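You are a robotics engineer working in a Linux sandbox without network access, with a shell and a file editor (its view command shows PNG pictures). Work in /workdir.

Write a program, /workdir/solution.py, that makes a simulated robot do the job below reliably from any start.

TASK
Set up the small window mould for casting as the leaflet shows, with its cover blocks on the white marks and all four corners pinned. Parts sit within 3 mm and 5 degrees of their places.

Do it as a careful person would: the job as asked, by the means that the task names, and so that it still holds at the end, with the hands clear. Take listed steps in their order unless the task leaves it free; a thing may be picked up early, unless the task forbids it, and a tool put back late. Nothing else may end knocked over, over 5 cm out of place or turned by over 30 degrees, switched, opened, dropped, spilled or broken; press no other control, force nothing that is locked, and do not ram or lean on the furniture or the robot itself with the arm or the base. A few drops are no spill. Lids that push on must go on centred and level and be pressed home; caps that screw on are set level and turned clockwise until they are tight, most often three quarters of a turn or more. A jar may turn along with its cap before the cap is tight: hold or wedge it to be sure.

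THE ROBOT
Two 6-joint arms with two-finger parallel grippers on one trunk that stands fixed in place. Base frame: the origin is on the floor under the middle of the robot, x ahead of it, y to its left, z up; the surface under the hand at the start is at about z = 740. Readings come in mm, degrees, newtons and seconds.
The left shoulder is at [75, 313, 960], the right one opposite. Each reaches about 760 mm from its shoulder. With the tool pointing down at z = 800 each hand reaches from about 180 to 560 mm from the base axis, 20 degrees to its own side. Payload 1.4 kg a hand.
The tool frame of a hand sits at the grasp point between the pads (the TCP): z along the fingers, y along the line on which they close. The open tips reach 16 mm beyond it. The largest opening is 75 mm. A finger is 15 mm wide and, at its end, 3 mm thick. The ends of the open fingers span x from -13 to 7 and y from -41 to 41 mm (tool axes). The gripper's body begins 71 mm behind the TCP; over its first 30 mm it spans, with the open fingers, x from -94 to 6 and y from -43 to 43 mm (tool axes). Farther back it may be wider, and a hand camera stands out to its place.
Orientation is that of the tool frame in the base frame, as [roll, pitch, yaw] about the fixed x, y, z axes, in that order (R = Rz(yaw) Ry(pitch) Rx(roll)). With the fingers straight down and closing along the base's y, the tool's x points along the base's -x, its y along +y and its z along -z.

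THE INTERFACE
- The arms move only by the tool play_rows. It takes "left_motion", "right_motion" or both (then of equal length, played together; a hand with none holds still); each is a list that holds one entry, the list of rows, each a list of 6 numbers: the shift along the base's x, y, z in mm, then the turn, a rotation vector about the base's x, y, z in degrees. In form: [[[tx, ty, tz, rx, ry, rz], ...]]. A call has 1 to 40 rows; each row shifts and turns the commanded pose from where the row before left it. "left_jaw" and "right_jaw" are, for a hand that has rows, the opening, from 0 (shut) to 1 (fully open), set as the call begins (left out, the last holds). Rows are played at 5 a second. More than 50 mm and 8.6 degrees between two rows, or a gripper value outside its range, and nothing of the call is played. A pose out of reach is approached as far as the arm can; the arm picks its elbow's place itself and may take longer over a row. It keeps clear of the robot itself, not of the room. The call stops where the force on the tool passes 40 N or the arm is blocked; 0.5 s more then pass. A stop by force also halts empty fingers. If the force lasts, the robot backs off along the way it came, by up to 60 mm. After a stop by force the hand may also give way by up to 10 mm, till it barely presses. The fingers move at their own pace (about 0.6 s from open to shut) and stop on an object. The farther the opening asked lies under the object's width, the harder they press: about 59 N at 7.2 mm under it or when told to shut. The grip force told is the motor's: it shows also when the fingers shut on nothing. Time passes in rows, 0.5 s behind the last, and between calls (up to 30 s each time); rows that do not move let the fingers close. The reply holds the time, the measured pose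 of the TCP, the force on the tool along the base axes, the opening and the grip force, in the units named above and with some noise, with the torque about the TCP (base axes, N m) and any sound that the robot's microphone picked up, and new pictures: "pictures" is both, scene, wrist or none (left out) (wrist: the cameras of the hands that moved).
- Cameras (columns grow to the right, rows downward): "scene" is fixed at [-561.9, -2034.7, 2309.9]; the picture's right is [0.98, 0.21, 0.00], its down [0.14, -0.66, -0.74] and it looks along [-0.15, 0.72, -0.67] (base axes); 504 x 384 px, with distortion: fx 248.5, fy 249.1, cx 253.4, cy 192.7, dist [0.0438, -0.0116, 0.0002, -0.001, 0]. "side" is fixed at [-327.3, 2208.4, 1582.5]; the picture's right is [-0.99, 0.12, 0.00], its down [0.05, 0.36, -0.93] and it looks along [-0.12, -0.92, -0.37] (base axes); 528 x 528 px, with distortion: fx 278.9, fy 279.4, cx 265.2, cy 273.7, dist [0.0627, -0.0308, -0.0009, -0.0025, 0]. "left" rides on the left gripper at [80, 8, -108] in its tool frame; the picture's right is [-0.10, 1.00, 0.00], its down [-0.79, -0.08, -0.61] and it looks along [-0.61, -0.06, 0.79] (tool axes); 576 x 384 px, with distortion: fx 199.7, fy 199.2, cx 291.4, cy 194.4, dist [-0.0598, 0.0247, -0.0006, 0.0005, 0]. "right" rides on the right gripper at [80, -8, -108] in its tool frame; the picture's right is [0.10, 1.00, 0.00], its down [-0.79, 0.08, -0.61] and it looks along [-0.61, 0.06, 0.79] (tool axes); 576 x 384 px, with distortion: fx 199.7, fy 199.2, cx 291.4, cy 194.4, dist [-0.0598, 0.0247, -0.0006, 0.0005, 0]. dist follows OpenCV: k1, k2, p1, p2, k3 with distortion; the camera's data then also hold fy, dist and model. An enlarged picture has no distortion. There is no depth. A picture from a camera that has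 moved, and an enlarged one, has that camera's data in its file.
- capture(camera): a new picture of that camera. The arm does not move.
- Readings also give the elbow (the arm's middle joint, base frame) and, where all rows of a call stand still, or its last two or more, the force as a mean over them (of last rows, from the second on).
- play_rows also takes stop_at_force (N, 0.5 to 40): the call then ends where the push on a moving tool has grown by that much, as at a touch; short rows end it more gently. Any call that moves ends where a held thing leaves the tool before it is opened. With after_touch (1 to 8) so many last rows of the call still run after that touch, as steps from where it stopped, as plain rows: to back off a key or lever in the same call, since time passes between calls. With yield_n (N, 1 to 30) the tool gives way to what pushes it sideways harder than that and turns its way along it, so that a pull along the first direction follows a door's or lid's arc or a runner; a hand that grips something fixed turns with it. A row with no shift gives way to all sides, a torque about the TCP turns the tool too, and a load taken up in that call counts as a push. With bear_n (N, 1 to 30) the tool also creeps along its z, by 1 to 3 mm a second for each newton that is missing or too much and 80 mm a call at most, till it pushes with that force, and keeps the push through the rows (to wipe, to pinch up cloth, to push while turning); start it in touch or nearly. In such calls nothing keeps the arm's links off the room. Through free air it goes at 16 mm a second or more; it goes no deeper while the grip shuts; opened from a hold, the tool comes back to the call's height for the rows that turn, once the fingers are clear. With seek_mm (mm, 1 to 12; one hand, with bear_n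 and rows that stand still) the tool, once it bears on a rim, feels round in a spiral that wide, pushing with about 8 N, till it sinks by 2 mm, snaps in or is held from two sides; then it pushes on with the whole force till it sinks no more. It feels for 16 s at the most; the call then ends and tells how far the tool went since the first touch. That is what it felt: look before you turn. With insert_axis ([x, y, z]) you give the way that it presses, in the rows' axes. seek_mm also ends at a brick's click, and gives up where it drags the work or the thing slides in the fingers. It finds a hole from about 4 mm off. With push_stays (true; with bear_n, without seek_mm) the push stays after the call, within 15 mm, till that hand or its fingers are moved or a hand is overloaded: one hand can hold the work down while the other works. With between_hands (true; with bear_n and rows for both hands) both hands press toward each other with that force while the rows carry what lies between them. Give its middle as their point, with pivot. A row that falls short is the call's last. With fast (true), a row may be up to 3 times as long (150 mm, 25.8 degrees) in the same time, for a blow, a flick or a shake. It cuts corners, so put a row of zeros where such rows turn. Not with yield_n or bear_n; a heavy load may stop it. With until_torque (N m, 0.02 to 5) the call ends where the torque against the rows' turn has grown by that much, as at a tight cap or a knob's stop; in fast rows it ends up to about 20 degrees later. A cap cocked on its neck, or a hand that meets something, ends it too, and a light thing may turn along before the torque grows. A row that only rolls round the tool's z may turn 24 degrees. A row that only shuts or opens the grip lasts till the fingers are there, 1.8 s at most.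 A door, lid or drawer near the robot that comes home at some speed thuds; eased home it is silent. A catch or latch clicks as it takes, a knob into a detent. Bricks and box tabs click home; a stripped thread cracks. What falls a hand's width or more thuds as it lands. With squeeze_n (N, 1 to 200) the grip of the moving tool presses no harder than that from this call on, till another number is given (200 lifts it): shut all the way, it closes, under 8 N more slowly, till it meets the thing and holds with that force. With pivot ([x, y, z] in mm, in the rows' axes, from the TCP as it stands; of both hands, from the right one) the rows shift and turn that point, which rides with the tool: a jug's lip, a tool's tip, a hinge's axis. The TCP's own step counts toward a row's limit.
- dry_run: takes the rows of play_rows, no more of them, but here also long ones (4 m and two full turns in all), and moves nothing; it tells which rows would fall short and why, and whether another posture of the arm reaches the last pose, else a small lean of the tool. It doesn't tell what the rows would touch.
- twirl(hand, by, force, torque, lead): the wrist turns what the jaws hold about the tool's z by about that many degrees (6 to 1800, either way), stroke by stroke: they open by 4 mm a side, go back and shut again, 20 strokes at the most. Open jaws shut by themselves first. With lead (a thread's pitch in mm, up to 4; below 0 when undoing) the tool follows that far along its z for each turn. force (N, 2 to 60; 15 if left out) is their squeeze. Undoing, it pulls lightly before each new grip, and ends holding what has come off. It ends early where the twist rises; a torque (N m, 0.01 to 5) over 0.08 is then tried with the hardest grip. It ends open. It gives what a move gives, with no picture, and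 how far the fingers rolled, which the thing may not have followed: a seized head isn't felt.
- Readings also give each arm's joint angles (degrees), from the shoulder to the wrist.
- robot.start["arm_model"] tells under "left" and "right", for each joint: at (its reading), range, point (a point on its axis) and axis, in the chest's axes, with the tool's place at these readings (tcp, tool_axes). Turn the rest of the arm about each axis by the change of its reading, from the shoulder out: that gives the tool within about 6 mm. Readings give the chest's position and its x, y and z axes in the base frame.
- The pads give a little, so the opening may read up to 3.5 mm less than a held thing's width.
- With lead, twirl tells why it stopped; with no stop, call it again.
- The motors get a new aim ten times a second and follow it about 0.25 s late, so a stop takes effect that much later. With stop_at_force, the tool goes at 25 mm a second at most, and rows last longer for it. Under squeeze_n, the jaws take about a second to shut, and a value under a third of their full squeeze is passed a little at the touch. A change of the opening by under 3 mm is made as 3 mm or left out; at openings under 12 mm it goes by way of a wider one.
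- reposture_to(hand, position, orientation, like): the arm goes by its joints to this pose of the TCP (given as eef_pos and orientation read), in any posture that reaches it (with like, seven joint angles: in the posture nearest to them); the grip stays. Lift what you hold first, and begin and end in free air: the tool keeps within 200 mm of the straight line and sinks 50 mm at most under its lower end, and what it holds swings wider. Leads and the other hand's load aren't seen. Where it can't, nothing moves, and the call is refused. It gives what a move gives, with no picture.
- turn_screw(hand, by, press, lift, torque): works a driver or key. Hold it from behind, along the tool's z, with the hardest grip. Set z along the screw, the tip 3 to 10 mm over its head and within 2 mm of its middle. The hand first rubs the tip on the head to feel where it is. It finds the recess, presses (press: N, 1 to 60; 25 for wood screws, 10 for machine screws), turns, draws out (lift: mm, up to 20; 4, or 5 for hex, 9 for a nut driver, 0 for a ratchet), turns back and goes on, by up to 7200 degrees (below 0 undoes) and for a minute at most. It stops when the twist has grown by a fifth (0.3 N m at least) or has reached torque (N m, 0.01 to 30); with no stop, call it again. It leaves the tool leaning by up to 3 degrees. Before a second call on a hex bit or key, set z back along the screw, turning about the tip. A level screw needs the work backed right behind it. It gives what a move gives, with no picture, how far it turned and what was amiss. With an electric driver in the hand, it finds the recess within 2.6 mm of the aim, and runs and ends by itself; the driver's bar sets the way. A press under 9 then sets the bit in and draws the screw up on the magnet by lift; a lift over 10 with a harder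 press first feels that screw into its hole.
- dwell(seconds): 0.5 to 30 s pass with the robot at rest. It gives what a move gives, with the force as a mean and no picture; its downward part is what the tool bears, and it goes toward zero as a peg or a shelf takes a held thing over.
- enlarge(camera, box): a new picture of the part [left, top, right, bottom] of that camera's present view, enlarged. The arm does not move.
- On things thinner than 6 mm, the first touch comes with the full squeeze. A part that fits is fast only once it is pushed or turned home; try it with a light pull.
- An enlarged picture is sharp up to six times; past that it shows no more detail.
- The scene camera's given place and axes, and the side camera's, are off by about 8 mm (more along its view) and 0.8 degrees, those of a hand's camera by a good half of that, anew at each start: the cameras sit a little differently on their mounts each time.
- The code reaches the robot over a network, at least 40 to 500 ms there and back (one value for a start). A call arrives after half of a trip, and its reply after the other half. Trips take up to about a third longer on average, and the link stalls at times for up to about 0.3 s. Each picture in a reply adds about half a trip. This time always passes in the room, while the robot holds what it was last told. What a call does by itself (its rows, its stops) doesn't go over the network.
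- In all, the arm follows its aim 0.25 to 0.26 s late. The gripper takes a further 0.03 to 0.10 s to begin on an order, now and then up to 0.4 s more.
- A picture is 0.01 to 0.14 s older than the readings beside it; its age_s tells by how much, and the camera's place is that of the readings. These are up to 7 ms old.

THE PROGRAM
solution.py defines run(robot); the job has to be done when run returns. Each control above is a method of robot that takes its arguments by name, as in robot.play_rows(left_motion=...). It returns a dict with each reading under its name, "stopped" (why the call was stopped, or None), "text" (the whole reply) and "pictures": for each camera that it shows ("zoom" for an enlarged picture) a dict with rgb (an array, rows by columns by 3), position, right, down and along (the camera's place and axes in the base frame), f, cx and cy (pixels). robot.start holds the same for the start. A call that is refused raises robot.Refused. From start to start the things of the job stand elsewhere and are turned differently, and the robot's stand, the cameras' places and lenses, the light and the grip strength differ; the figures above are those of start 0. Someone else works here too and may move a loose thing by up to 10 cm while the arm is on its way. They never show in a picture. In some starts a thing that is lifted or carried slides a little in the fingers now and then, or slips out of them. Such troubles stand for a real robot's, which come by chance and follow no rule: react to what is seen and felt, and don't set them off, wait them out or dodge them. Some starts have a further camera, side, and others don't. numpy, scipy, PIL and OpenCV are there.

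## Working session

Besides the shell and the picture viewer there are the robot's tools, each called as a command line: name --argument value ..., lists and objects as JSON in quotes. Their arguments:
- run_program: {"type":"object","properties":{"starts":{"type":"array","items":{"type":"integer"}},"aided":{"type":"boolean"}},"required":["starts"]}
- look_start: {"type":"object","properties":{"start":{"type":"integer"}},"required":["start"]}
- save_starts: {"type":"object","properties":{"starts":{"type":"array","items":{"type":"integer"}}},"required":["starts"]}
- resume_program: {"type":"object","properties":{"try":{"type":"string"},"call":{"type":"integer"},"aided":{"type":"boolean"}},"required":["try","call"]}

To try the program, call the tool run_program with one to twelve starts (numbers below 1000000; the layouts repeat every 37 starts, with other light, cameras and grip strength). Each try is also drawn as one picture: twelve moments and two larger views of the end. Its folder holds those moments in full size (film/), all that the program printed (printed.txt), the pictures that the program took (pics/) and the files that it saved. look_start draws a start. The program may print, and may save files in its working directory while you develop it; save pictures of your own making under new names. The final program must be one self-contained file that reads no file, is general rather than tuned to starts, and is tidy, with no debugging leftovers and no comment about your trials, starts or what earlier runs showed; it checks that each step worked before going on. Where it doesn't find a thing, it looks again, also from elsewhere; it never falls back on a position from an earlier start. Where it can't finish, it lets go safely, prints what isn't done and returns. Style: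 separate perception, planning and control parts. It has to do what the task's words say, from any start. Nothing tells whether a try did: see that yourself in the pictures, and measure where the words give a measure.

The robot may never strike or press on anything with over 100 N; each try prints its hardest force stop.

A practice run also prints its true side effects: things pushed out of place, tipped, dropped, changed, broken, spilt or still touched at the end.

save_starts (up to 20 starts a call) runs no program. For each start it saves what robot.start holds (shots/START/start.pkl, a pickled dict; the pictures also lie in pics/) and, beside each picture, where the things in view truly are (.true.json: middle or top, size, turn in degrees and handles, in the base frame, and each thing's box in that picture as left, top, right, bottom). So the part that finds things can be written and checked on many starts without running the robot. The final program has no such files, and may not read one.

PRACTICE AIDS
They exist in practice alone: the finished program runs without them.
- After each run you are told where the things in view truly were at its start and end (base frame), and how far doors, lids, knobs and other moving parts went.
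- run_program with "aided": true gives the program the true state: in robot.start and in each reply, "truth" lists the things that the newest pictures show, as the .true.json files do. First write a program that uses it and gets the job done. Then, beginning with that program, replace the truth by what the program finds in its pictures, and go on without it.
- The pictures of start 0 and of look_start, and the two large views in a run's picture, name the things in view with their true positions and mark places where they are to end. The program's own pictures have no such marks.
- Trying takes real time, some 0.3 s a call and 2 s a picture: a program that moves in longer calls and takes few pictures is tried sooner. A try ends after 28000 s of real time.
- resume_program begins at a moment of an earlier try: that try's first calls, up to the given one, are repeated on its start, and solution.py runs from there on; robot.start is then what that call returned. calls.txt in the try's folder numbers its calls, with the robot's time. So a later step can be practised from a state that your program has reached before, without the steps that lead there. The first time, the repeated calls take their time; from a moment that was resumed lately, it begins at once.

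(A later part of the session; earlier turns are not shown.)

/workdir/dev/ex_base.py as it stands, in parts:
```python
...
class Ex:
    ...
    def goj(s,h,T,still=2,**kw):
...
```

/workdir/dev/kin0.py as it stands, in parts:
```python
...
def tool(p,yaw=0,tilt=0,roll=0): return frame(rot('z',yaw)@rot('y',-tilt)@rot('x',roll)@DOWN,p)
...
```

```bash
cd /workdir; ls runs; grep -v '^left\|^right' runs/009*/printed.txt;  grep -v '^left\|^right' runs/010*/printed.txt | head -50
```

```text
003_start0
004_start0
005_start0
006_start0
007_start0
008_start0
009_start0
009_start1
runs/009_start0/printed.txt:  dwell first [ 2.26 -0.83  5.03 -0.12 -0.75  0.25  0.05 -0.85 -0.28  0.37 -0.11  0.3 ]
runs/009_start0/printed.txt:   dwell 1 [ 1.96 -1.03  4.73 -0.14 -0.66  0.15  0.09 -0.78 -0.28  0.4  -0.13  0.24]
runs/009_start0/printed.txt:   dwell 2 [ 1.76 -1.13  4.53 -0.17 -0.56  0.15  0.09 -0.71 -0.3   0.45 -0.16  0.24]
runs/009_start0/printed.txt:   dwell 4 [ 1.46 -1.13  4.33 -0.17 -0.56  0.15  0.09 -0.74 -0.2   0.39 -0.16  0.24]
runs/009_start0/printed.txt:   dwell 8 [ 0.96 -1.33  4.03 -0.09 -0.44  0.15  0.17 -0.69 -0.17  0.43 -0.09  0.31]
runs/009_start0/printed.txt:   dwell 15 [ 0.26 -1.73  3.43 -0.12 -0.34  0.05  0.24 -0.66 -0.04  0.36 -0.12  0.29]
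runs/009_start0/printed.txt:   dwell 30 [-0.34 -1.83  2.73 -0.17 -0.15  0.05  0.23 -0.52 -0.01  0.38 -0.17  0.28]
runs/009_start0/printed.txt:  d1 first [-0.14  0.47  0.43 -0.1  -0.02 -0.05 -0.13 -0.1   0.02  0.05 -0.1  -0.18]
runs/009_start0/printed.txt:   dither [-0.94 -0.43 -0.87  0.05  0.22 -0.25  0.13  0.13  0.09  0.    0.05 -0.12] 75.0
runs/009_start0/printed.txt:  d2 first [ 1.46 -0.43  2.53 -0.04 -0.63  0.05  0.05 -0.59  0.04 -0.08 -0.04  0.09]
runs/009_start0/printed.txt:   dither [-1.14  0.37  0.33  0.1   0.02 -0.05 -0.01 -0.23  0.24  0.01  0.1  -0.06] 81.2
runs/009_start0/printed.txt:  d3 first [ 2.46 -0.73  5.43 -0.02 -0.73  0.25  0.09 -0.84 -0.4   0.51 -0.01  0.33]
runs/009_start0/printed.txt:   dither [-1.44  0.07 -0.47  0.02 -0.1  -0.15  0.02 -0.29  0.52 -0.33  0.03 -0.13] 90.2
runs/009_start0/printed.txt:  d4 first [ 2.46  0.17  3.93 -0.02 -0.73 -0.65  0.04 -0.63 -0.3   0.2  -0.02 -0.61]
runs/009_start0/printed.txt:   dither [-0.44  0.17  0.93  0.   -0.41 -0.05 -0.02 -0.55  0.46 -0.32  0.   -0.07] 99.2
runs/009_start0/printed.txt:  dwell first [-2.1   3.61  4.25 -0.15  0.26  0.54 -0.52 -0.71  0.19  0.73 -0.21  0.02]
runs/009_start0/printed.txt:   dwell 1 [-2.    3.31  4.25 -0.15  0.26  0.54 -0.48 -0.67  0.12  0.76 -0.21  0.06]
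runs/009_start0/printed.txt:   dwell 2 [-1.9   3.21  4.25 -0.15  0.26  0.54 -0.47 -0.64  0.08  0.78 -0.21  0.07]
runs/009_start0/printed.txt:   dwell 4 [-1.8   2.91  4.25 -0.24  0.21  0.44 -0.46 -0.69  0.13  0.69 -0.28 -0.02]
runs/009_start0/printed.txt:   dwell 8 [-1.5   2.61  4.15 -0.19  0.12  0.44 -0.4  -0.66  0.12  0.61 -0.21  0.04]
runs/009_start0/printed.txt:   dwell 15 [-1.1   2.21  3.95 -0.19  0.12  0.34 -0.36 -0.55 -0.02  0.64 -0.21 -0.01]
runs/009_start0/printed.txt:   dwell 30 [-0.6   1.51  3.65 -0.27  0.07  0.24 -0.3  -0.47 -0.11  0.58 -0.28 -0.06]
runs/009_start0/printed.txt:  d1 first [ 1.2   1.51  7.35 -0.44 -0.84 -0.35 -0.29 -1.3   0.31  0.07 -0.21 -0.65]
runs/009_start0/printed.txt:   dither [ 0.2  -1.49  0.55 -0.16 -0.32 -0.26  0.18 -0.29  0.3  -0.37 -0.07 -0.08] 172.0
runs/009_start0/printed.txt:  d2 first [ 3.   -1.09  7.25 -0.38 -0.93  0.75 -0.06 -0.69 -0.69  0.39 -0.12  0.68]
runs/009_start0/printed.txt:   dither [-0.8   0.71  0.35 -0.17 -0.1  -0.06 -0.11 -0.39  0.54 -0.29 -0.14 -0.17] 178.2
runs/009_start0/printed.txt:  d3 first [ 1.5   3.21  5.05 -0.35 -0.79 -0.05 -0.52 -1.06  0.47 -0.26 -0.14 -0.57]
runs/009_start0/printed.txt:   dither [-0.1   0.41  2.05 -0.21 -0.24  0.14 -0.11 -0.46  0.24 -0.06 -0.14  0.03] 187.2
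runs/009_start0/printed.txt:  d4 first [ 2.5  -0.89  7.75 -0.48 -0.97 -0.45 -0.02 -1.06 -0.21  0.21 -0.21 -0.47]
runs/009_start0/printed.txt:   dither [-0.5   0.41  0.25 -0.09 -0.05 -0.06 -0.06 -0.23  0.31 -0.15 -0.07 -0.12] 196.4
runs/009_start0/printed.txt:  dwell first [ 3.8  -1.1   3.57 -0.13 -0.49  0.02  0.05 -0.14 -0.91  0.54 -0.02  0.06]
runs/009_start0/printed.txt:   dwell 1 [ 3.3  -0.8   3.27 -0.12 -0.39  0.02 -0.01 -0.12 -0.83  0.54 -0.04  0.01]
runs/009_start0/printed.txt:   dwell 2 [ 3.2  -0.6   3.07 -0.12 -0.39  0.02 -0.05 -0.13 -0.77  0.49 -0.04 -0.03]
runs/009_start0/printed.txt:   dwell 4 [ 2.9  -0.4   2.87 -0.12 -0.39  0.12 -0.1  -0.17 -0.67  0.43 -0.04  0.02]
runs/009_start0/printed.txt:   dwell 8 [ 2.6  -0.5   2.77 -0.02 -0.3   0.12 -0.   -0.11 -0.69  0.5   0.05  0.12]
runs/009_start0/printed.txt:   dwell 15 [ 2.1  -0.1   2.37 -0.01 -0.2   0.12 -0.08 -0.08 -0.6   0.48  0.03  0.04]
runs/009_start0/printed.txt:   dwell 30 [ 1.5   0.6   1.87  0.   -0.    0.22 -0.25  0.03 -0.53  0.5   0.   -0.03]
runs/009_start0/printed.txt:  d1 first [ 3.1   0.4   3.27 -0.24 -0.69 -0.08 -0.29 -0.52 -0.47  0.27 -0.1  -0.37]
runs/009_start0/printed.txt:   dither [-0.1  -0.6  -1.03  0.11  0.09 -0.18  0.23  0.26  0.02 -0.17  0.08  0.05] 269.0
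runs/009_start0/printed.txt:  d2 first [ 0.9   1.5  -2.13  0.23  0.59  0.62 -0.43  1.01 -0.37 -0.01  0.11  0.19]
runs/009_start0/printed.txt:   dither [-2.5   0.8  -0.43  0.11  0.09 -0.18  0.03 -0.38  0.54 -0.04  0.08 -0.15] 275.2
runs/009_start0/printed.txt:  d3 first [ 1.5  -1.4   4.07 -0.15 -0.79 -0.98  0.43 -0.94 -0.26  0.4   0.01 -0.55]
runs/009_start0/printed.txt:   dither [ 0.1  -0.6   0.27 -0.01 -0.2   0.02  0.15 -0.19  0.08 -0.09  0.03  0.17] 284.4
runs/009_start0/printed.txt:  d4 first [ 1.1  -3.3   1.97 -0.25 -0.79 -0.28  0.7  -0.69  0.04 -0.17 -0.07  0.42]
runs/009_start0/printed.txt:   dither [-1.8  -0.1   0.17  0.01  0.1  -0.18  0.13 -0.29  0.28  0.11 -0.02 -0.05] 293.5
runs/009_start0/printed.txt:  dwell first [ 3.67  0.07  6.22 -0.37 -0.62  0.01 -0.25 -0.42 -0.84  0.54 -0.04 -0.25]
runs/009_start0/printed.txt:   dwell 1 [ 2.37  0.17  5.42 -0.38 -0.52 -0.09 -0.2  -0.57 -0.4   0.34 -0.09 -0.29]
runs/009_start0/printed.txt:   dwell 2 [ 2.17  0.17  5.22 -0.38 -0.42 -0.09 -0.21 -0.51 -0.45  0.41 -0.14 -0.3 ]
runs/009_start0/printed.txt:   dwell 4 [ 1.87  0.17  4.92 -0.28 -0.41 -0.09 -0.15 -0.5  -0.38  0.39 -0.06 -0.25]
runs/009_start0/printed.txt:   dwell 8 [ 1.57  0.17  4.52 -0.29 -0.31 -0.09 -0.15 -0.45 -0.37  0.41 -0.11 -0.25]
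runs/009_start0/printed.txt:   dwell 15 [ 1.07 -0.13  3.82 -0.19 -0.21 -0.19 -0.07 -0.35 -0.36  0.43 -0.07 -0.26]
runs/009_start0/printed.txt:   dwell 30 [ 0.47 -0.03  2.72 -0.1  -0.1  -0.19 -0.03 -0.26 -0.22  0.35 -0.04 -0.22]
runs/009_start0/printed.txt:  d1 first [-1.83 -2.83 -5.08  0.46  0.92 -0.89  0.49  1.17 -0.68  0.54 -0.02 -0.4 ]
runs/009_start0/printed.txt:   dither [-1.63 -0.73 -2.48  0.09  0.3  -0.09  0.17  0.22  0.24 -0.15 -0.07  0.08] 367.2
runs/009_start0/printed.txt:  d2 first [-1.93 -2.13 -7.28  0.47  0.82 -0.59  0.42  1.21 -0.23 -0.04  0.03 -0.17]
runs/009_start0/printed.txt:   dither [-0.53  0.37 -0.48 -0.2   0.09  0.01 -0.1  -0.13  0.3  -0.19 -0.22 -0.09] 373.6
runs/009_start0/printed.txt:  d3 first [-2.53 -0.53 -6.78  0.44  1.12  0.41  0.15  1.27 -0.45  0.37 -0.14  0.56]
runs/009_start0/printed.txt:   dither [ 0.27 -0.93  1.02  0.01 -0.2  -0.19  0.14 -0.11 -0.05 -0.01  0.1  -0.05] 382.6
runs/009_start0/printed.txt:  d4 first [ 2.67 -3.43  3.52 -0.37 -0.72  0.21  0.23 -0.12 -0.71  0.02  0.02  0.44]
runs/009_start0/printed.txt:   dither [-1.73 -0.23 -2.38  0.28  0.51 -0.29  0.15  0.38 -0.02  0.22  0.   -0.14] 391.6
runs/009_start0/printed.txt:  dwell first [ 2.28 -0.35  5.08 -0.4  -0.54 -0.18 -0.21 -0.89 -0.53  0.77 -0.14 -0.39]
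runs/009_start0/printed.txt:   dwell 1 [ 1.38 -0.95  3.68 -0.25 -0.26 -0.18  0.02 -0.51 -0.51  0.68 -0.12 -0.17]
runs/009_start0/printed.txt:   dwell 2 [ 1.18 -0.95  3.58 -0.25 -0.26 -0.18  0.04 -0.53 -0.46  0.65 -0.12 -0.15]
runs/009_start0/printed.txt:   dwell 4 [ 0.98 -0.95  3.48 -0.15 -0.28 -0.18  0.12 -0.53 -0.43  0.65 -0.02 -0.06]
runs/009_start0/printed.txt:   dwell 8 [ 0.68 -0.85  3.28 -0.13 -0.18 -0.28  0.13 -0.47 -0.42  0.68 -0.05 -0.16]
runs/009_start0/printed.txt:   dwell 15 [ 0.28 -0.75  2.98 -0.12 -0.08 -0.28  0.13 -0.42 -0.38  0.68 -0.07 -0.15]
runs/009_start0/printed.txt:   dwell 30 [-0.62 -0.65  2.48 -0.1   0.02 -0.28  0.18 -0.43 -0.21  0.61 -0.1  -0.1 ]
runs/009_start0/printed.txt:  d1 first [ 2.68 -0.15  5.98 -0.17 -0.38 -0.38 -0.16 -0.72 -0.93  1.24  0.   -0.54]
runs/009_start0/printed.txt:   dither [-0.22 -0.95  0.18 -0.1   0.02  0.22  0.12 -0.02 -0.03  0.02 -0.1   0.33] 464.7
runs/009_start0/printed.txt:  d2 first [ 1.68 -3.05  3.58 -0.19 -0.47 -0.88  0.63 -0.39 -0.66  0.54  0.03 -0.26]
runs/009_start0/printed.txt:   dither [-1.12 -0.45 -0.72  0.13  0.18  0.12  0.21  0.14  0.08 -0.01  0.04  0.33] 471.0
runs/009_start0/printed.txt:  d3 first [ 1.48 -2.75  3.38 -0.17 -0.38  0.82  0.29 -0.4  -0.57  0.56  0.01  1.11]
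runs/009_start0/printed.txt:   dither [-0.82 -0.25  0.28  0.02  0.1  -0.18  0.15 -0.07  0.02  0.14 -0.03 -0.04] 480.0
runs/009_start0/printed.txt:  d4 first [ 1.98 -0.75  5.08 -0.27 -0.36  0.22 -0.13 -0.72 -0.68  0.96 -0.09  0.09]
runs/009_start0/printed.txt:   dither [-0.12 -0.25 -0.02 -0.08  0.12  0.22 -0.05  0.06 -0.05  0.05 -0.12  0.16] 489.0
runs/009_start1/printed.txt:  dwell first [ 3.46  3.57  5.43 -0.09 -0.85  0.15 -0.69 -0.76 -0.54  0.45 -0.09 -0.55]
runs/009_start1/printed.txt:   dwell 1 [ 3.26  3.07  5.33 -0.12 -0.75  0.15 -0.62 -0.7  -0.58  0.52 -0.12 -0.47]
runs/009_start1/printed.txt:   dwell 2 [ 3.06  3.07  5.23 -0.12 -0.75  0.05 -0.61 -0.72 -0.52  0.49 -0.12 -0.56]
runs/009_start1/printed.txt:   dwell 4 [ 2.86  2.67  5.03 -0.14 -0.66  0.05 -0.55 -0.65 -0.55  0.54 -0.14 -0.5 ]
runs/009_start1/printed.txt:   dwell 8 [ 2.36  2.47  4.63 -0.04 -0.63  0.05 -0.46 -0.67 -0.4   0.45 -0.04 -0.42]
runs/009_start1/printed.txt:   dwell 15 [ 1.66  2.57  4.13 -0.09 -0.44  0.05 -0.51 -0.58 -0.37  0.51 -0.09 -0.46]
runs/009_start1/printed.txt:   dwell 30 [ 0.76  2.27  3.23 -0.14 -0.24  0.05 -0.48 -0.46 -0.25  0.47 -0.14 -0.43]
runs/009_start1/printed.txt:  d1 first [ 3.76  1.47  2.43 -0.07 -0.53 -0.05 -0.29 -0.06 -0.68  0.2  -0.07 -0.34]
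runs/009_start1/printed.txt:   dither [ 0.76  0.47 -0.07  0.12 -0.07  0.05 -0.03  0.08 -0.12 -0.03  0.12  0.02] 75.0
runs/009_start1/printed.txt:  d2 first [ 0.56  0.97  4.43  0.08 -0.7   0.15 -0.15 -1.05  0.18  0.18  0.08 -0.  ]
runs/009_start1/printed.txt:   dither [ 0.26  0.07  0.73  0.1   0.02  0.05  0.03 -0.02 -0.17  0.21  0.1   0.08] 81.7
runs/009_start1/printed.txt:  d3 first [ 2.56 -1.73  5.33  0.12 -0.48  0.05  0.36 -0.59 -0.69  0.8   0.13  0.41]
runs/009_start1/printed.txt:   dither [-0.44 -0.03  0.23 -0.   -0.   -0.15  0.02 -0.1   0.09  0.02  0.   -0.13] 91.2
runs/009_start1/printed.txt:  d4 first [ 3.26  0.27  5.03  0.   -0.82 -0.25 -0.02 -0.71 -0.5   0.38  0.01 -0.27]
runs/009_start1/printed.txt:   dither [-0.14  0.27  1.03  0.07 -0.29 -0.05 -0.   -0.4   0.24 -0.13  0.08 -0.05] 100.7
runs/009_start1/printed.txt:  dwell first [-3.9   0.71  3.85 -0.15  0.26  0.74 -0.09 -0.87  0.57  0.52 -0.22  0.65]
runs/009_start1/printed.txt:   dwell 1 [-3.    0.61  4.05 -0.24  0.21  0.74 -0.14 -0.76  0.31  0.59 -0.29  0.6 ]
runs/009_start1/printed.txt:   dwell 2 [-2.9   0.41  4.05 -0.24  0.21  0.64 -0.11 -0.74  0.28  0.6  -0.29  0.53]
runs/009_start1/printed.txt:   dwell 4 [-2.6   0.31  4.05 -0.19  0.12  0.64 -0.08 -0.74  0.27  0.54 -0.21  0.56]
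runs/009_start1/printed.txt:   dwell 8 [-2.1   0.01  3.95 -0.27  0.07  0.64 -0.08 -0.68  0.17  0.5  -0.28  0.56]
runs/009_start1/printed.txt:   dwell 15 [-1.8  -0.49  3.85 -0.22 -0.02  0.54  0.   -0.65  0.16  0.42 -0.21  0.55]
runs/009_start1/printed.txt:   dwell 30 [-0.7  -0.69  3.65 -0.22 -0.02  0.54 -0.01 -0.39 -0.24  0.56 -0.21  0.53]
runs/009_start1/printed.txt:  d1 first [ 0.9   1.41  8.95 -0.44 -0.84 -0.35 -0.27 -1.47  0.22  0.34 -0.21 -0.62]
runs/009_start1/printed.txt:   dither [-0.3  -0.09  0.45 -0.05  0.09 -0.26  0.01 -0.06 -0.01  0.14 -0.07 -0.24] 174.8
runs/009_start1/printed.txt:  d2 first [ 2.2   1.11  8.35 -0.35 -0.79  0.25 -0.29 -0.99 -0.43  0.57 -0.13 -0.04]
runs/009_start1/printed.txt:   dither [-0.7   0.01 -0.55 -0.09 -0.05 -0.06  0.   -0.19  0.43 -0.32 -0.07 -0.06] 181.5
runs/009_start1/printed.txt:  d3 first [ 1.5   2.01  6.25 -0.3  -0.87 -0.05 -0.33 -1.15  0.33 -0.1  -0.07 -0.39]
runs/009_start1/printed.txt:   dither [-1.2   0.81 -0.15  0.04  0.14 -0.06 -0.06 -0.16  0.33 -0.03 -0.   -0.12] 191.0
runs/009_start1/printed.txt:  d4 first [ 1.   -0.69  6.35 -0.22 -0.82 -0.65  0.1  -1.1   0.25  0.    0.   -0.55]
runs/009_start1/printed.txt:   dither [ 0.4  -0.19  1.95 -0.16 -0.32 -0.06 -0.01 -0.4   0.16 -0.11 -0.07 -0.07] 200.5
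runs/009_start1/printed.txt:  dwell first [ 1.   -0.7   3.67 -0.24 -0.69  0.02  0.05 -0.96 -0.11  0.35 -0.09  0.06]
runs/009_start1/printed.txt:   dwell 1 [ 0.9  -0.5   3.57 -0.14 -0.69  0.02  0.07 -0.97 -0.08  0.34  0.01  0.09]
runs/009_start1/printed.txt:   dwell 2 [ 0.8  -0.4   3.47 -0.14 -0.69  0.02  0.05 -0.98 -0.05  0.32  0.01  0.07]
runs/009_start1/printed.txt:   dwell 4 [ 0.5  -0.3   3.27 -0.13 -0.59  0.12  0.02 -0.92 -0.03  0.34 -0.01  0.14]
runs/009_start1/printed.txt:   dwell 8 [ 0.2  -0.1   3.07 -0.13 -0.49  0.12 -0.02 -0.87 -0.01  0.37 -0.02  0.1 ]
runs/009_start1/printed.txt:   dwell 15 [-0.6   0.2   2.47 -0.12 -0.39  0.12 -0.06 -0.87  0.17  0.29 -0.04  0.06]
runs/009_start1/printed.txt:   dwell 30 [-0.9   0.4   1.67 -0.11 -0.09  0.12 -0.13 -0.54  0.1   0.33 -0.08 -0.01]
runs/009_start1/printed.txt:  d1 first [ 1.2   1.    2.97 -0.25 -0.79 -0.08 -0.33 -1.    0.09  0.09 -0.08 -0.41]
runs/009_start1/printed.txt:   dither [-0.8   1.2  -1.03  0.11  0.19 -0.08 -0.17  0.13  0.18 -0.1   0.07 -0.26] 274.6
runs/009_start1/printed.txt:  d2 first [ 0.5   2.5   0.17  0.12  0.29  0.62 -0.67  0.26 -0.26  0.31  0.05 -0.05]
runs/009_start1/printed.txt:   dither [-0.5   0.4  -0.23  0.01  0.1  -0.08 -0.06  0.01  0.07  0.02 -0.01 -0.14] 281.2
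runs/009_start1/printed.txt:  d3 first [ 1.6  -0.5   3.67 -0.02 -0.3  -0.48  0.15 -0.42 -0.61  0.73  0.04 -0.33]
runs/009_start1/printed.txt:   dither [-0.5   0.2  -0.13  0.1  -0.01 -0.18  0.08 -0.08  0.12 -0.03  0.1  -0.1 ] 290.7
runs/009_start1/printed.txt:  d4 first [ 2.2  -2.3   2.77 -0.15 -0.79 -0.08  0.45 -0.6  -0.27  0.06  0.03  0.36]
runs/009_start1/printed.txt:   dither [-0.8  -0.2   0.17  0.01  0.2  -0.18  0.1   0.02 -0.03  0.2  -0.03 -0.08] 300.2
runs/009_start1/printed.txt:  dwell first [ 2.07  0.17  8.72 -0.47 -0.72 -0.19 -0.17 -1.08 -0.34  0.56 -0.08 -0.36]
runs/009_start1/printed.txt:   dwell 1 [ 1.77 -0.13  8.62 -0.47 -0.62 -0.29 -0.13 -1.04 -0.39  0.66 -0.13 -0.42]
runs/009_start1/printed.txt:   dwell 2 [ 1.67 -0.13  8.32 -0.37 -0.62 -0.29 -0.09 -0.99 -0.39  0.66 -0.04 -0.38]
runs/009_start1/printed.txt:   dwell 4 [ 1.37  0.07  8.12 -0.38 -0.52 -0.29 -0.12 -0.97 -0.37  0.7  -0.09 -0.41]
runs/009_start1/printed.txt:   dwell 8 [ 0.77  0.07  7.42 -0.28 -0.51 -0.29 -0.04 -0.99 -0.15  0.56 -0.01 -0.34]
runs/009_start1/printed.txt:   dwell 15 [ 0.27  0.47  6.42 -0.19 -0.31 -0.29 -0.07 -0.85 -0.14  0.62 -0.02 -0.36]
runs/009_start1/printed.txt:   dwell 30 [-0.43  0.57  5.22 -0.09 -0.2  -0.29 -0.02 -0.78  0.05  0.51  0.01 -0.31]
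runs/009_start1/printed.txt:  d1 first [-3.03 -1.33 -3.08  0.55  1.12 -0.49  0.36  0.9  -0.68  1.03 -0.04 -0.13]
runs/009_start1/printed.txt:   dither [-1.83 -0.13 -0.18  0.19  0.21  0.01  0.16 -0.06  0.19  0.15  0.07  0.16] 375.1
runs/009_start1/printed.txt:  d2 first [-0.23 -1.83 -4.38  0.47  0.72 -0.79  0.3   1.18 -0.87  0.54  0.08 -0.49]
runs/009_start1/printed.txt:   dither [ 0.47  0.57  1.12  0.11 -0.2   0.01 -0.02 -0.16  0.01  0.02  0.19 -0.02] 381.8
runs/009_start1/printed.txt:  d3 first [-2.03  0.27 -2.58  0.56  0.73  0.41  0.13  0.7  -0.47  0.67  0.15  0.54]
runs/009_start1/printed.txt:   dither [-0.73 -0.43  0.72  0.1   0.1  -0.19  0.12 -0.05 -0.07  0.26  0.04 -0.07] 391.4
runs/009_start1/printed.txt:  d4 first [ 2.37 -4.93  5.72 -0.37 -0.72  0.11  0.43 -0.19 -1.12  0.5   0.02  0.54]
runs/009_start1/printed.txt:   dither [-0.13  0.17  0.12  0.1   0.1  -0.09  0.01  0.07 -0.12  0.19  0.04 -0.09] 400.9
runs/009_start1/printed.txt:  dwell first [ 3.68 -1.95  5.88 -0.29 -0.46 -0.08  0.02 -0.49 -1.18  1.13 -0.07 -0.06]
runs/009_start1/printed.txt:   dwell 1 [ 3.48 -1.85  5.78 -0.29 -0.46 -0.08  0.02 -0.53 -1.11  1.1  -0.07 -0.07]
runs/009_start1/printed.txt:   dwell 2 [ 3.28 -1.75  5.68 -0.29 -0.46 -0.08  0.02 -0.56 -1.05  1.07 -0.07 -0.07]
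runs/009_start1/printed.txt:   dwell 4 [ 2.98 -2.15  5.68 -0.27 -0.36 -0.08  0.11 -0.48 -1.11  1.16 -0.09  0.03]
runs/009_start1/printed.txt:   dwell 8 [ 2.48 -2.05  5.38 -0.25 -0.26 -0.18  0.14 -0.45 -1.05  1.16 -0.12 -0.05]
runs/009_start1/printed.txt:   dwell 15 [ 1.28 -1.95  4.38 -0.12 -0.08 -0.18  0.26 -0.33 -0.87  1.07 -0.07  0.08]
runs/009_start1/printed.txt:   dwell 30 [ 0.58 -2.05  3.78 -0.1   0.02 -0.18  0.33 -0.27 -0.74  0.99 -0.1   0.15]
runs/009_start1/printed.txt:  d1 first [ 0.58 -1.95  5.88 -0.17 -0.38 -0.28  0.4  -0.95 -0.65  1.18  0.01  0.11]
runs/009_start1/printed.txt:   dither [-0.92 -0.25  1.18  0.23  0.16 -0.18  0.27 -0.08 -0.19  0.52  0.14  0.08] 475.4
runs/009_start1/printed.txt:  d2 first [ 0.08 -1.85  3.68  0.1  -0.02 -0.58  0.53 -0.31 -0.68  1.01  0.1  -0.05]
runs/009_start1/printed.txt:   dither [ 0.08  0.35 -0.02 -0.06  0.21 -0.18 -0.14  0.16 -0.13  0.14 -0.15 -0.33] 482.1
runs/009_start1/printed.txt:  d3 first [ 2.68  0.05  3.58 -0.32 -0.66  0.62 -0.37 -0.75 -0.3   0.32 -0.01  0.24]
runs/009_start1/printed.txt:   dither [-0.32 -0.05  0.08  0.02  0.1  -0.08  0.04  0.03 -0.04  0.1  -0.03 -0.04] 491.6
runs/009_start1/printed.txt:  d4 first [ 2.58 -1.85  6.48 -0.29 -0.46  0.02  0.09 -0.79 -1.    1.26 -0.06  0.1 ]
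runs/009_start1/printed.txt:   dither [-0.52 -0.15  0.68  0.1  -0.02 -0.08  0.16 -0.16 -0.01  0.2   0.1   0.08] 501.2grep: runs/010*/printed.txt: No such file or directory
```

```bash
cd /workdir; export OMP_NUM_THREADS=1; python dev/layouts.py | sed "s/'//g; s/corner /p/g; s/cover  /b/g; s/core f /F/g; s/ t91//g; s/,//g"
```

```text
0 16 [F597 p493 b333 b419 b440 b456 l-4 l180 s0 s6]
1 16 [F695 p561 t0 b345 b513 b623 b639 l-3 l176 s-2 s1]
2 16 [F542 p358 b313 b337 b417 b505 l-4 l0 s-3 s3]
3 16 [F682 p667 b402 b484 b505 b571 l179 l18 s2 s6]
4 16 [F688 p665 b461 b505 b521 b544 l179 l3 s0 s1]
5 16 [F614 p424 b477 b531 b559 b733 l0 l5 s-1 s0]
6 16 [F576 p601 b403 b418 b549 b588 l-10 l4 s1 s6]
7 16 [F608 p605 b369 b449 b456 b474 l-4 l0 s-7 s0]
8 16 [F643 p531 p577 b331 b486 b542 l-4 l1 s-2 s2]
9 16 [F660 p592 b448 b555 b568 b611 l16 l2 s1 s2]
10 16 [F647 p524 b493 b500 b556 b595 l0 l4 s0 s6]
11 16 [F609 p503 b480 b483 b633 b694 l0 l0 s0 s3]
12 16 [F591 p573 b392 b447 b490 b507 l-3 l2 s-2 s-5]
13 16 [F631 p534 b451 b469 b483 b514 l0 l180 s176 s3]
14 16 [F609 p574 b440 b481 b508 b527 l-9 l0 s-1 s1]
15 16 [F681 p718 b533 b625 b663 b707 l-3 l1 s-1 s-7]
16 16 [F736 p677 p749 b475 b595 b638 l0 l178 s-1 s-4]
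17 16 [F609 p525 b475 b527 b540 b576 l-11 l0 s-5 s4]
18 16 [F593 p606 b274 b333 b452 b580 l-11 l8 s-174 s0]
19 16 [F656 p599 b306 b472 b523 b634 l-1 l-178 s-1 s-3]
20 16 [F560 p430 p635 b472 b480 b667 l-2 l0 s1 s6]
21 16 [F566 p539 b496 b508 b587 b639 l-2 l-6 s1 s1]
22 16 [F548 p576 b362 b468 b533 b560 l0 l2 s-4 s1]
23 16 [F546 p490 b261 b421 b558 b626 l-17 l0 s5 s5]
24 16 [F600 p471 b503 b550 b630 b678 l-18 l0 s-1 s-4]
25 16 [F620 p673 b465 b492 b561 b565 l0 l14 s0 s6]
26 16 [F590 p564 b329 b483 b497 b520 l-1 l3 s-2 s-4]
27 16 [F625 p635 b344 b407 b522 b621 l4 l6 s-3 s0]
28 16 [F657 p567 b372 b494 b552 b628 l-4 l0 s-1 s-4]
29 16 [F707 p668 b479 b488 b604 b608 l1 l29 s-1 s0]
30 16 [F565 p472 b394 b441 b513 b534 l0 l41 s-3 s4]
31 16 [F554 p609 b355 b446 b548 b581 l-2 l176 s-2 s-2]
32 16 [F712 p594 b420 b612 b641 b668 l-176 l2 s2 s4]
33 16 [F573 p431 b401 b409 b469 b512 l-12 l0 s0 s1]
34 16 [F673 p604 b509 b553 b557 b663 l-2 l1 s-3 s5]
35 16 [F598 p571 b416 b421 b468 b615 l-3 l0 s-3 s-5]
36 16 [F562 p482 b447 b453 b523 b554 l-2 l-4 s1 s3]
```

View /workdir/pics/lay.png

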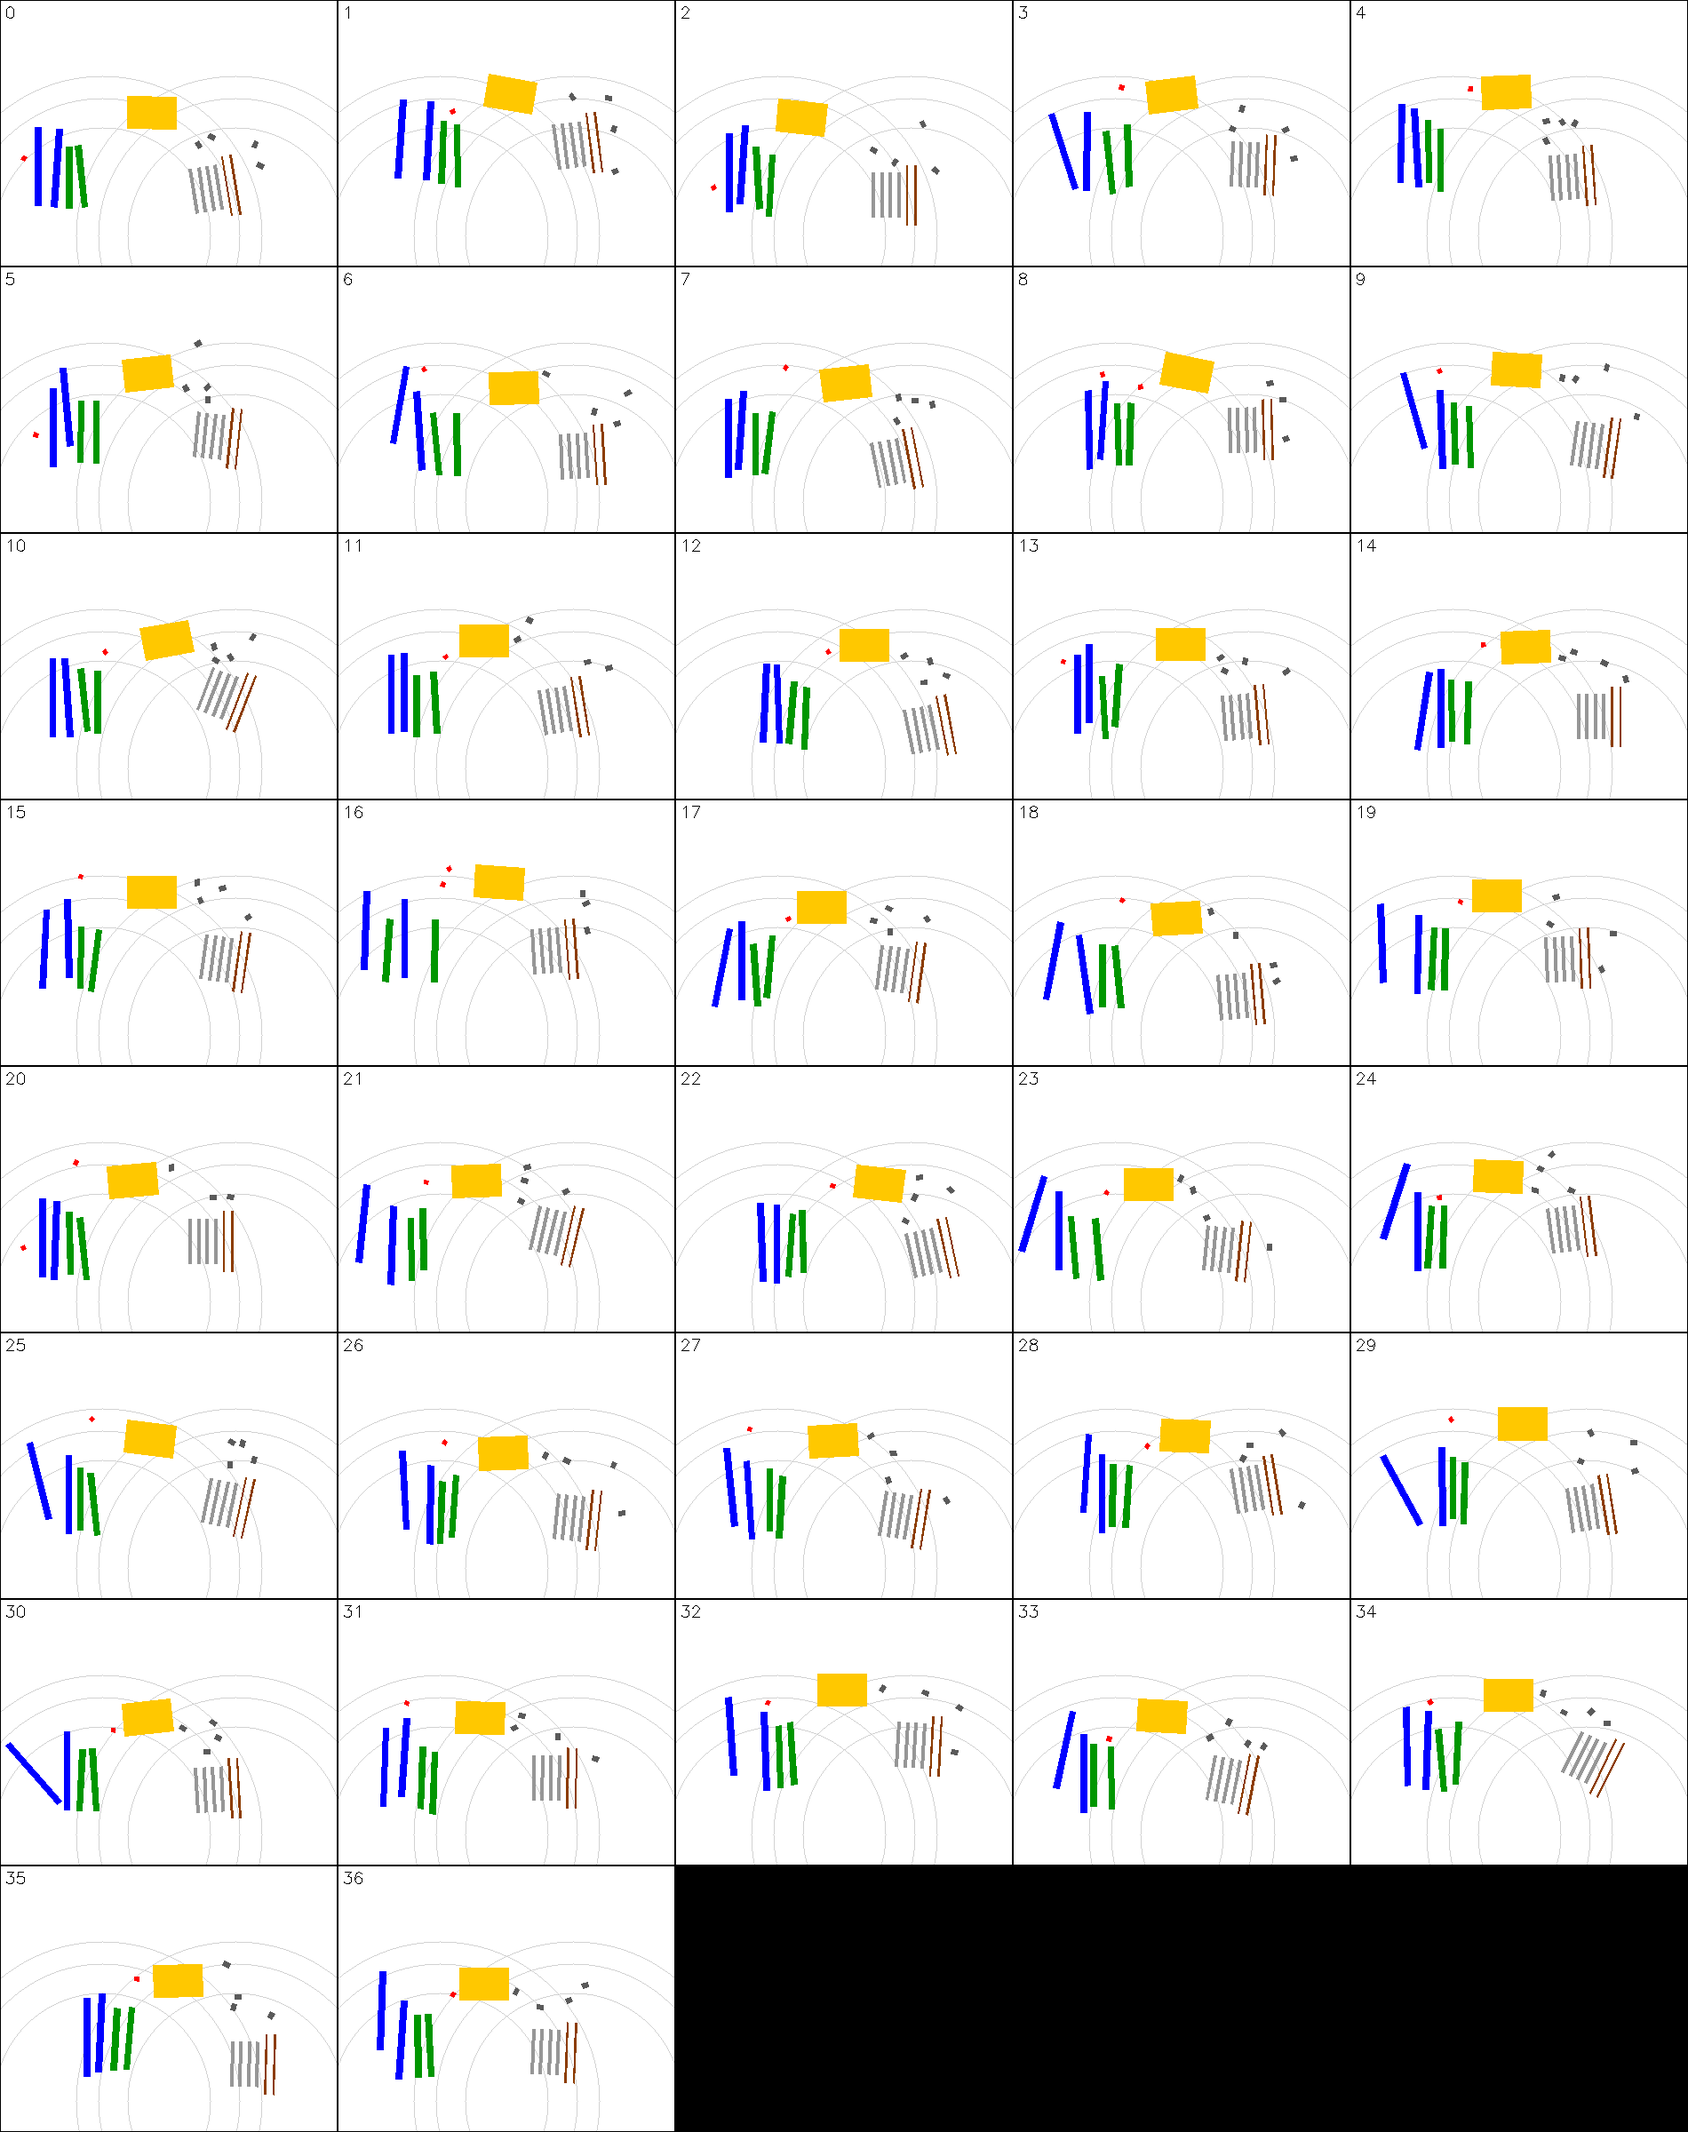

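```bash
cd /workdir; df -h . | tail -1; cat > dev/e4.py <<'EOF'
def run(robot):
    import io,contextlib,os
    t0=time.time()
    with contextlib.redirect_stdout(io.StringIO()):
        e=Ex(robot); data=[]
        park={'left':tool([250,470,1000],40,0),'right':tool([250,-470,1000],-40,0)}
        for h in park: e.goj(h,park[h],still=0)
        poses={'left':[([330,480,990],25,5),([520,420,980],15,20),([500,150,980],-20,20),([330,150,990],-30,5),([380,50,930],-70,10)],
               'right':[([330,-400,990],-20,5),([520,-400,980],-12,20),([500,-120,980],20,20),([330,-80,990],40,5),([380,20,930],70,15)]}
        for h in poses:
            for i,(p,yaw,tilt) in enumerate(poses[h]):
                r=e.goj(h,tool(p,yaw,tilt),still=2,pictures='wrist',**{h+'_jaw':1.0 if i==0 else 0.0})
                if r is None: continue
                rs=[r]+[robot.enlarge(camera=h,box=b) for b in ([0,0,288,192],[288,0,576,192])]
                if i<2: rs.append(robot.enlarge(camera=h,box=[216,140,360,236]))
                data.append(dict(h=h,cmd=e.cmd[h],r={k:v for k,v in r.items() if k!='pictures'},truth=[x.get('truth') for x in rs],
                    pics=[{k:(cv2.imencode('.png',v)[1] if k=='rgb' else v) for k,v in list(x['pictures'].values())[0].items()} for x in rs]))
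            e.goj(h,park[h],still=0)
    pickle.dump(data,open('data.pkl','wb')); print(t0,time.time(),os.cpu_count())
EOF
cat dev/kin0.py dev/ex_base.py dev/e4.py > solution.py
```

```text
/dev/vda        252G  2.2G   79G   3% /
```

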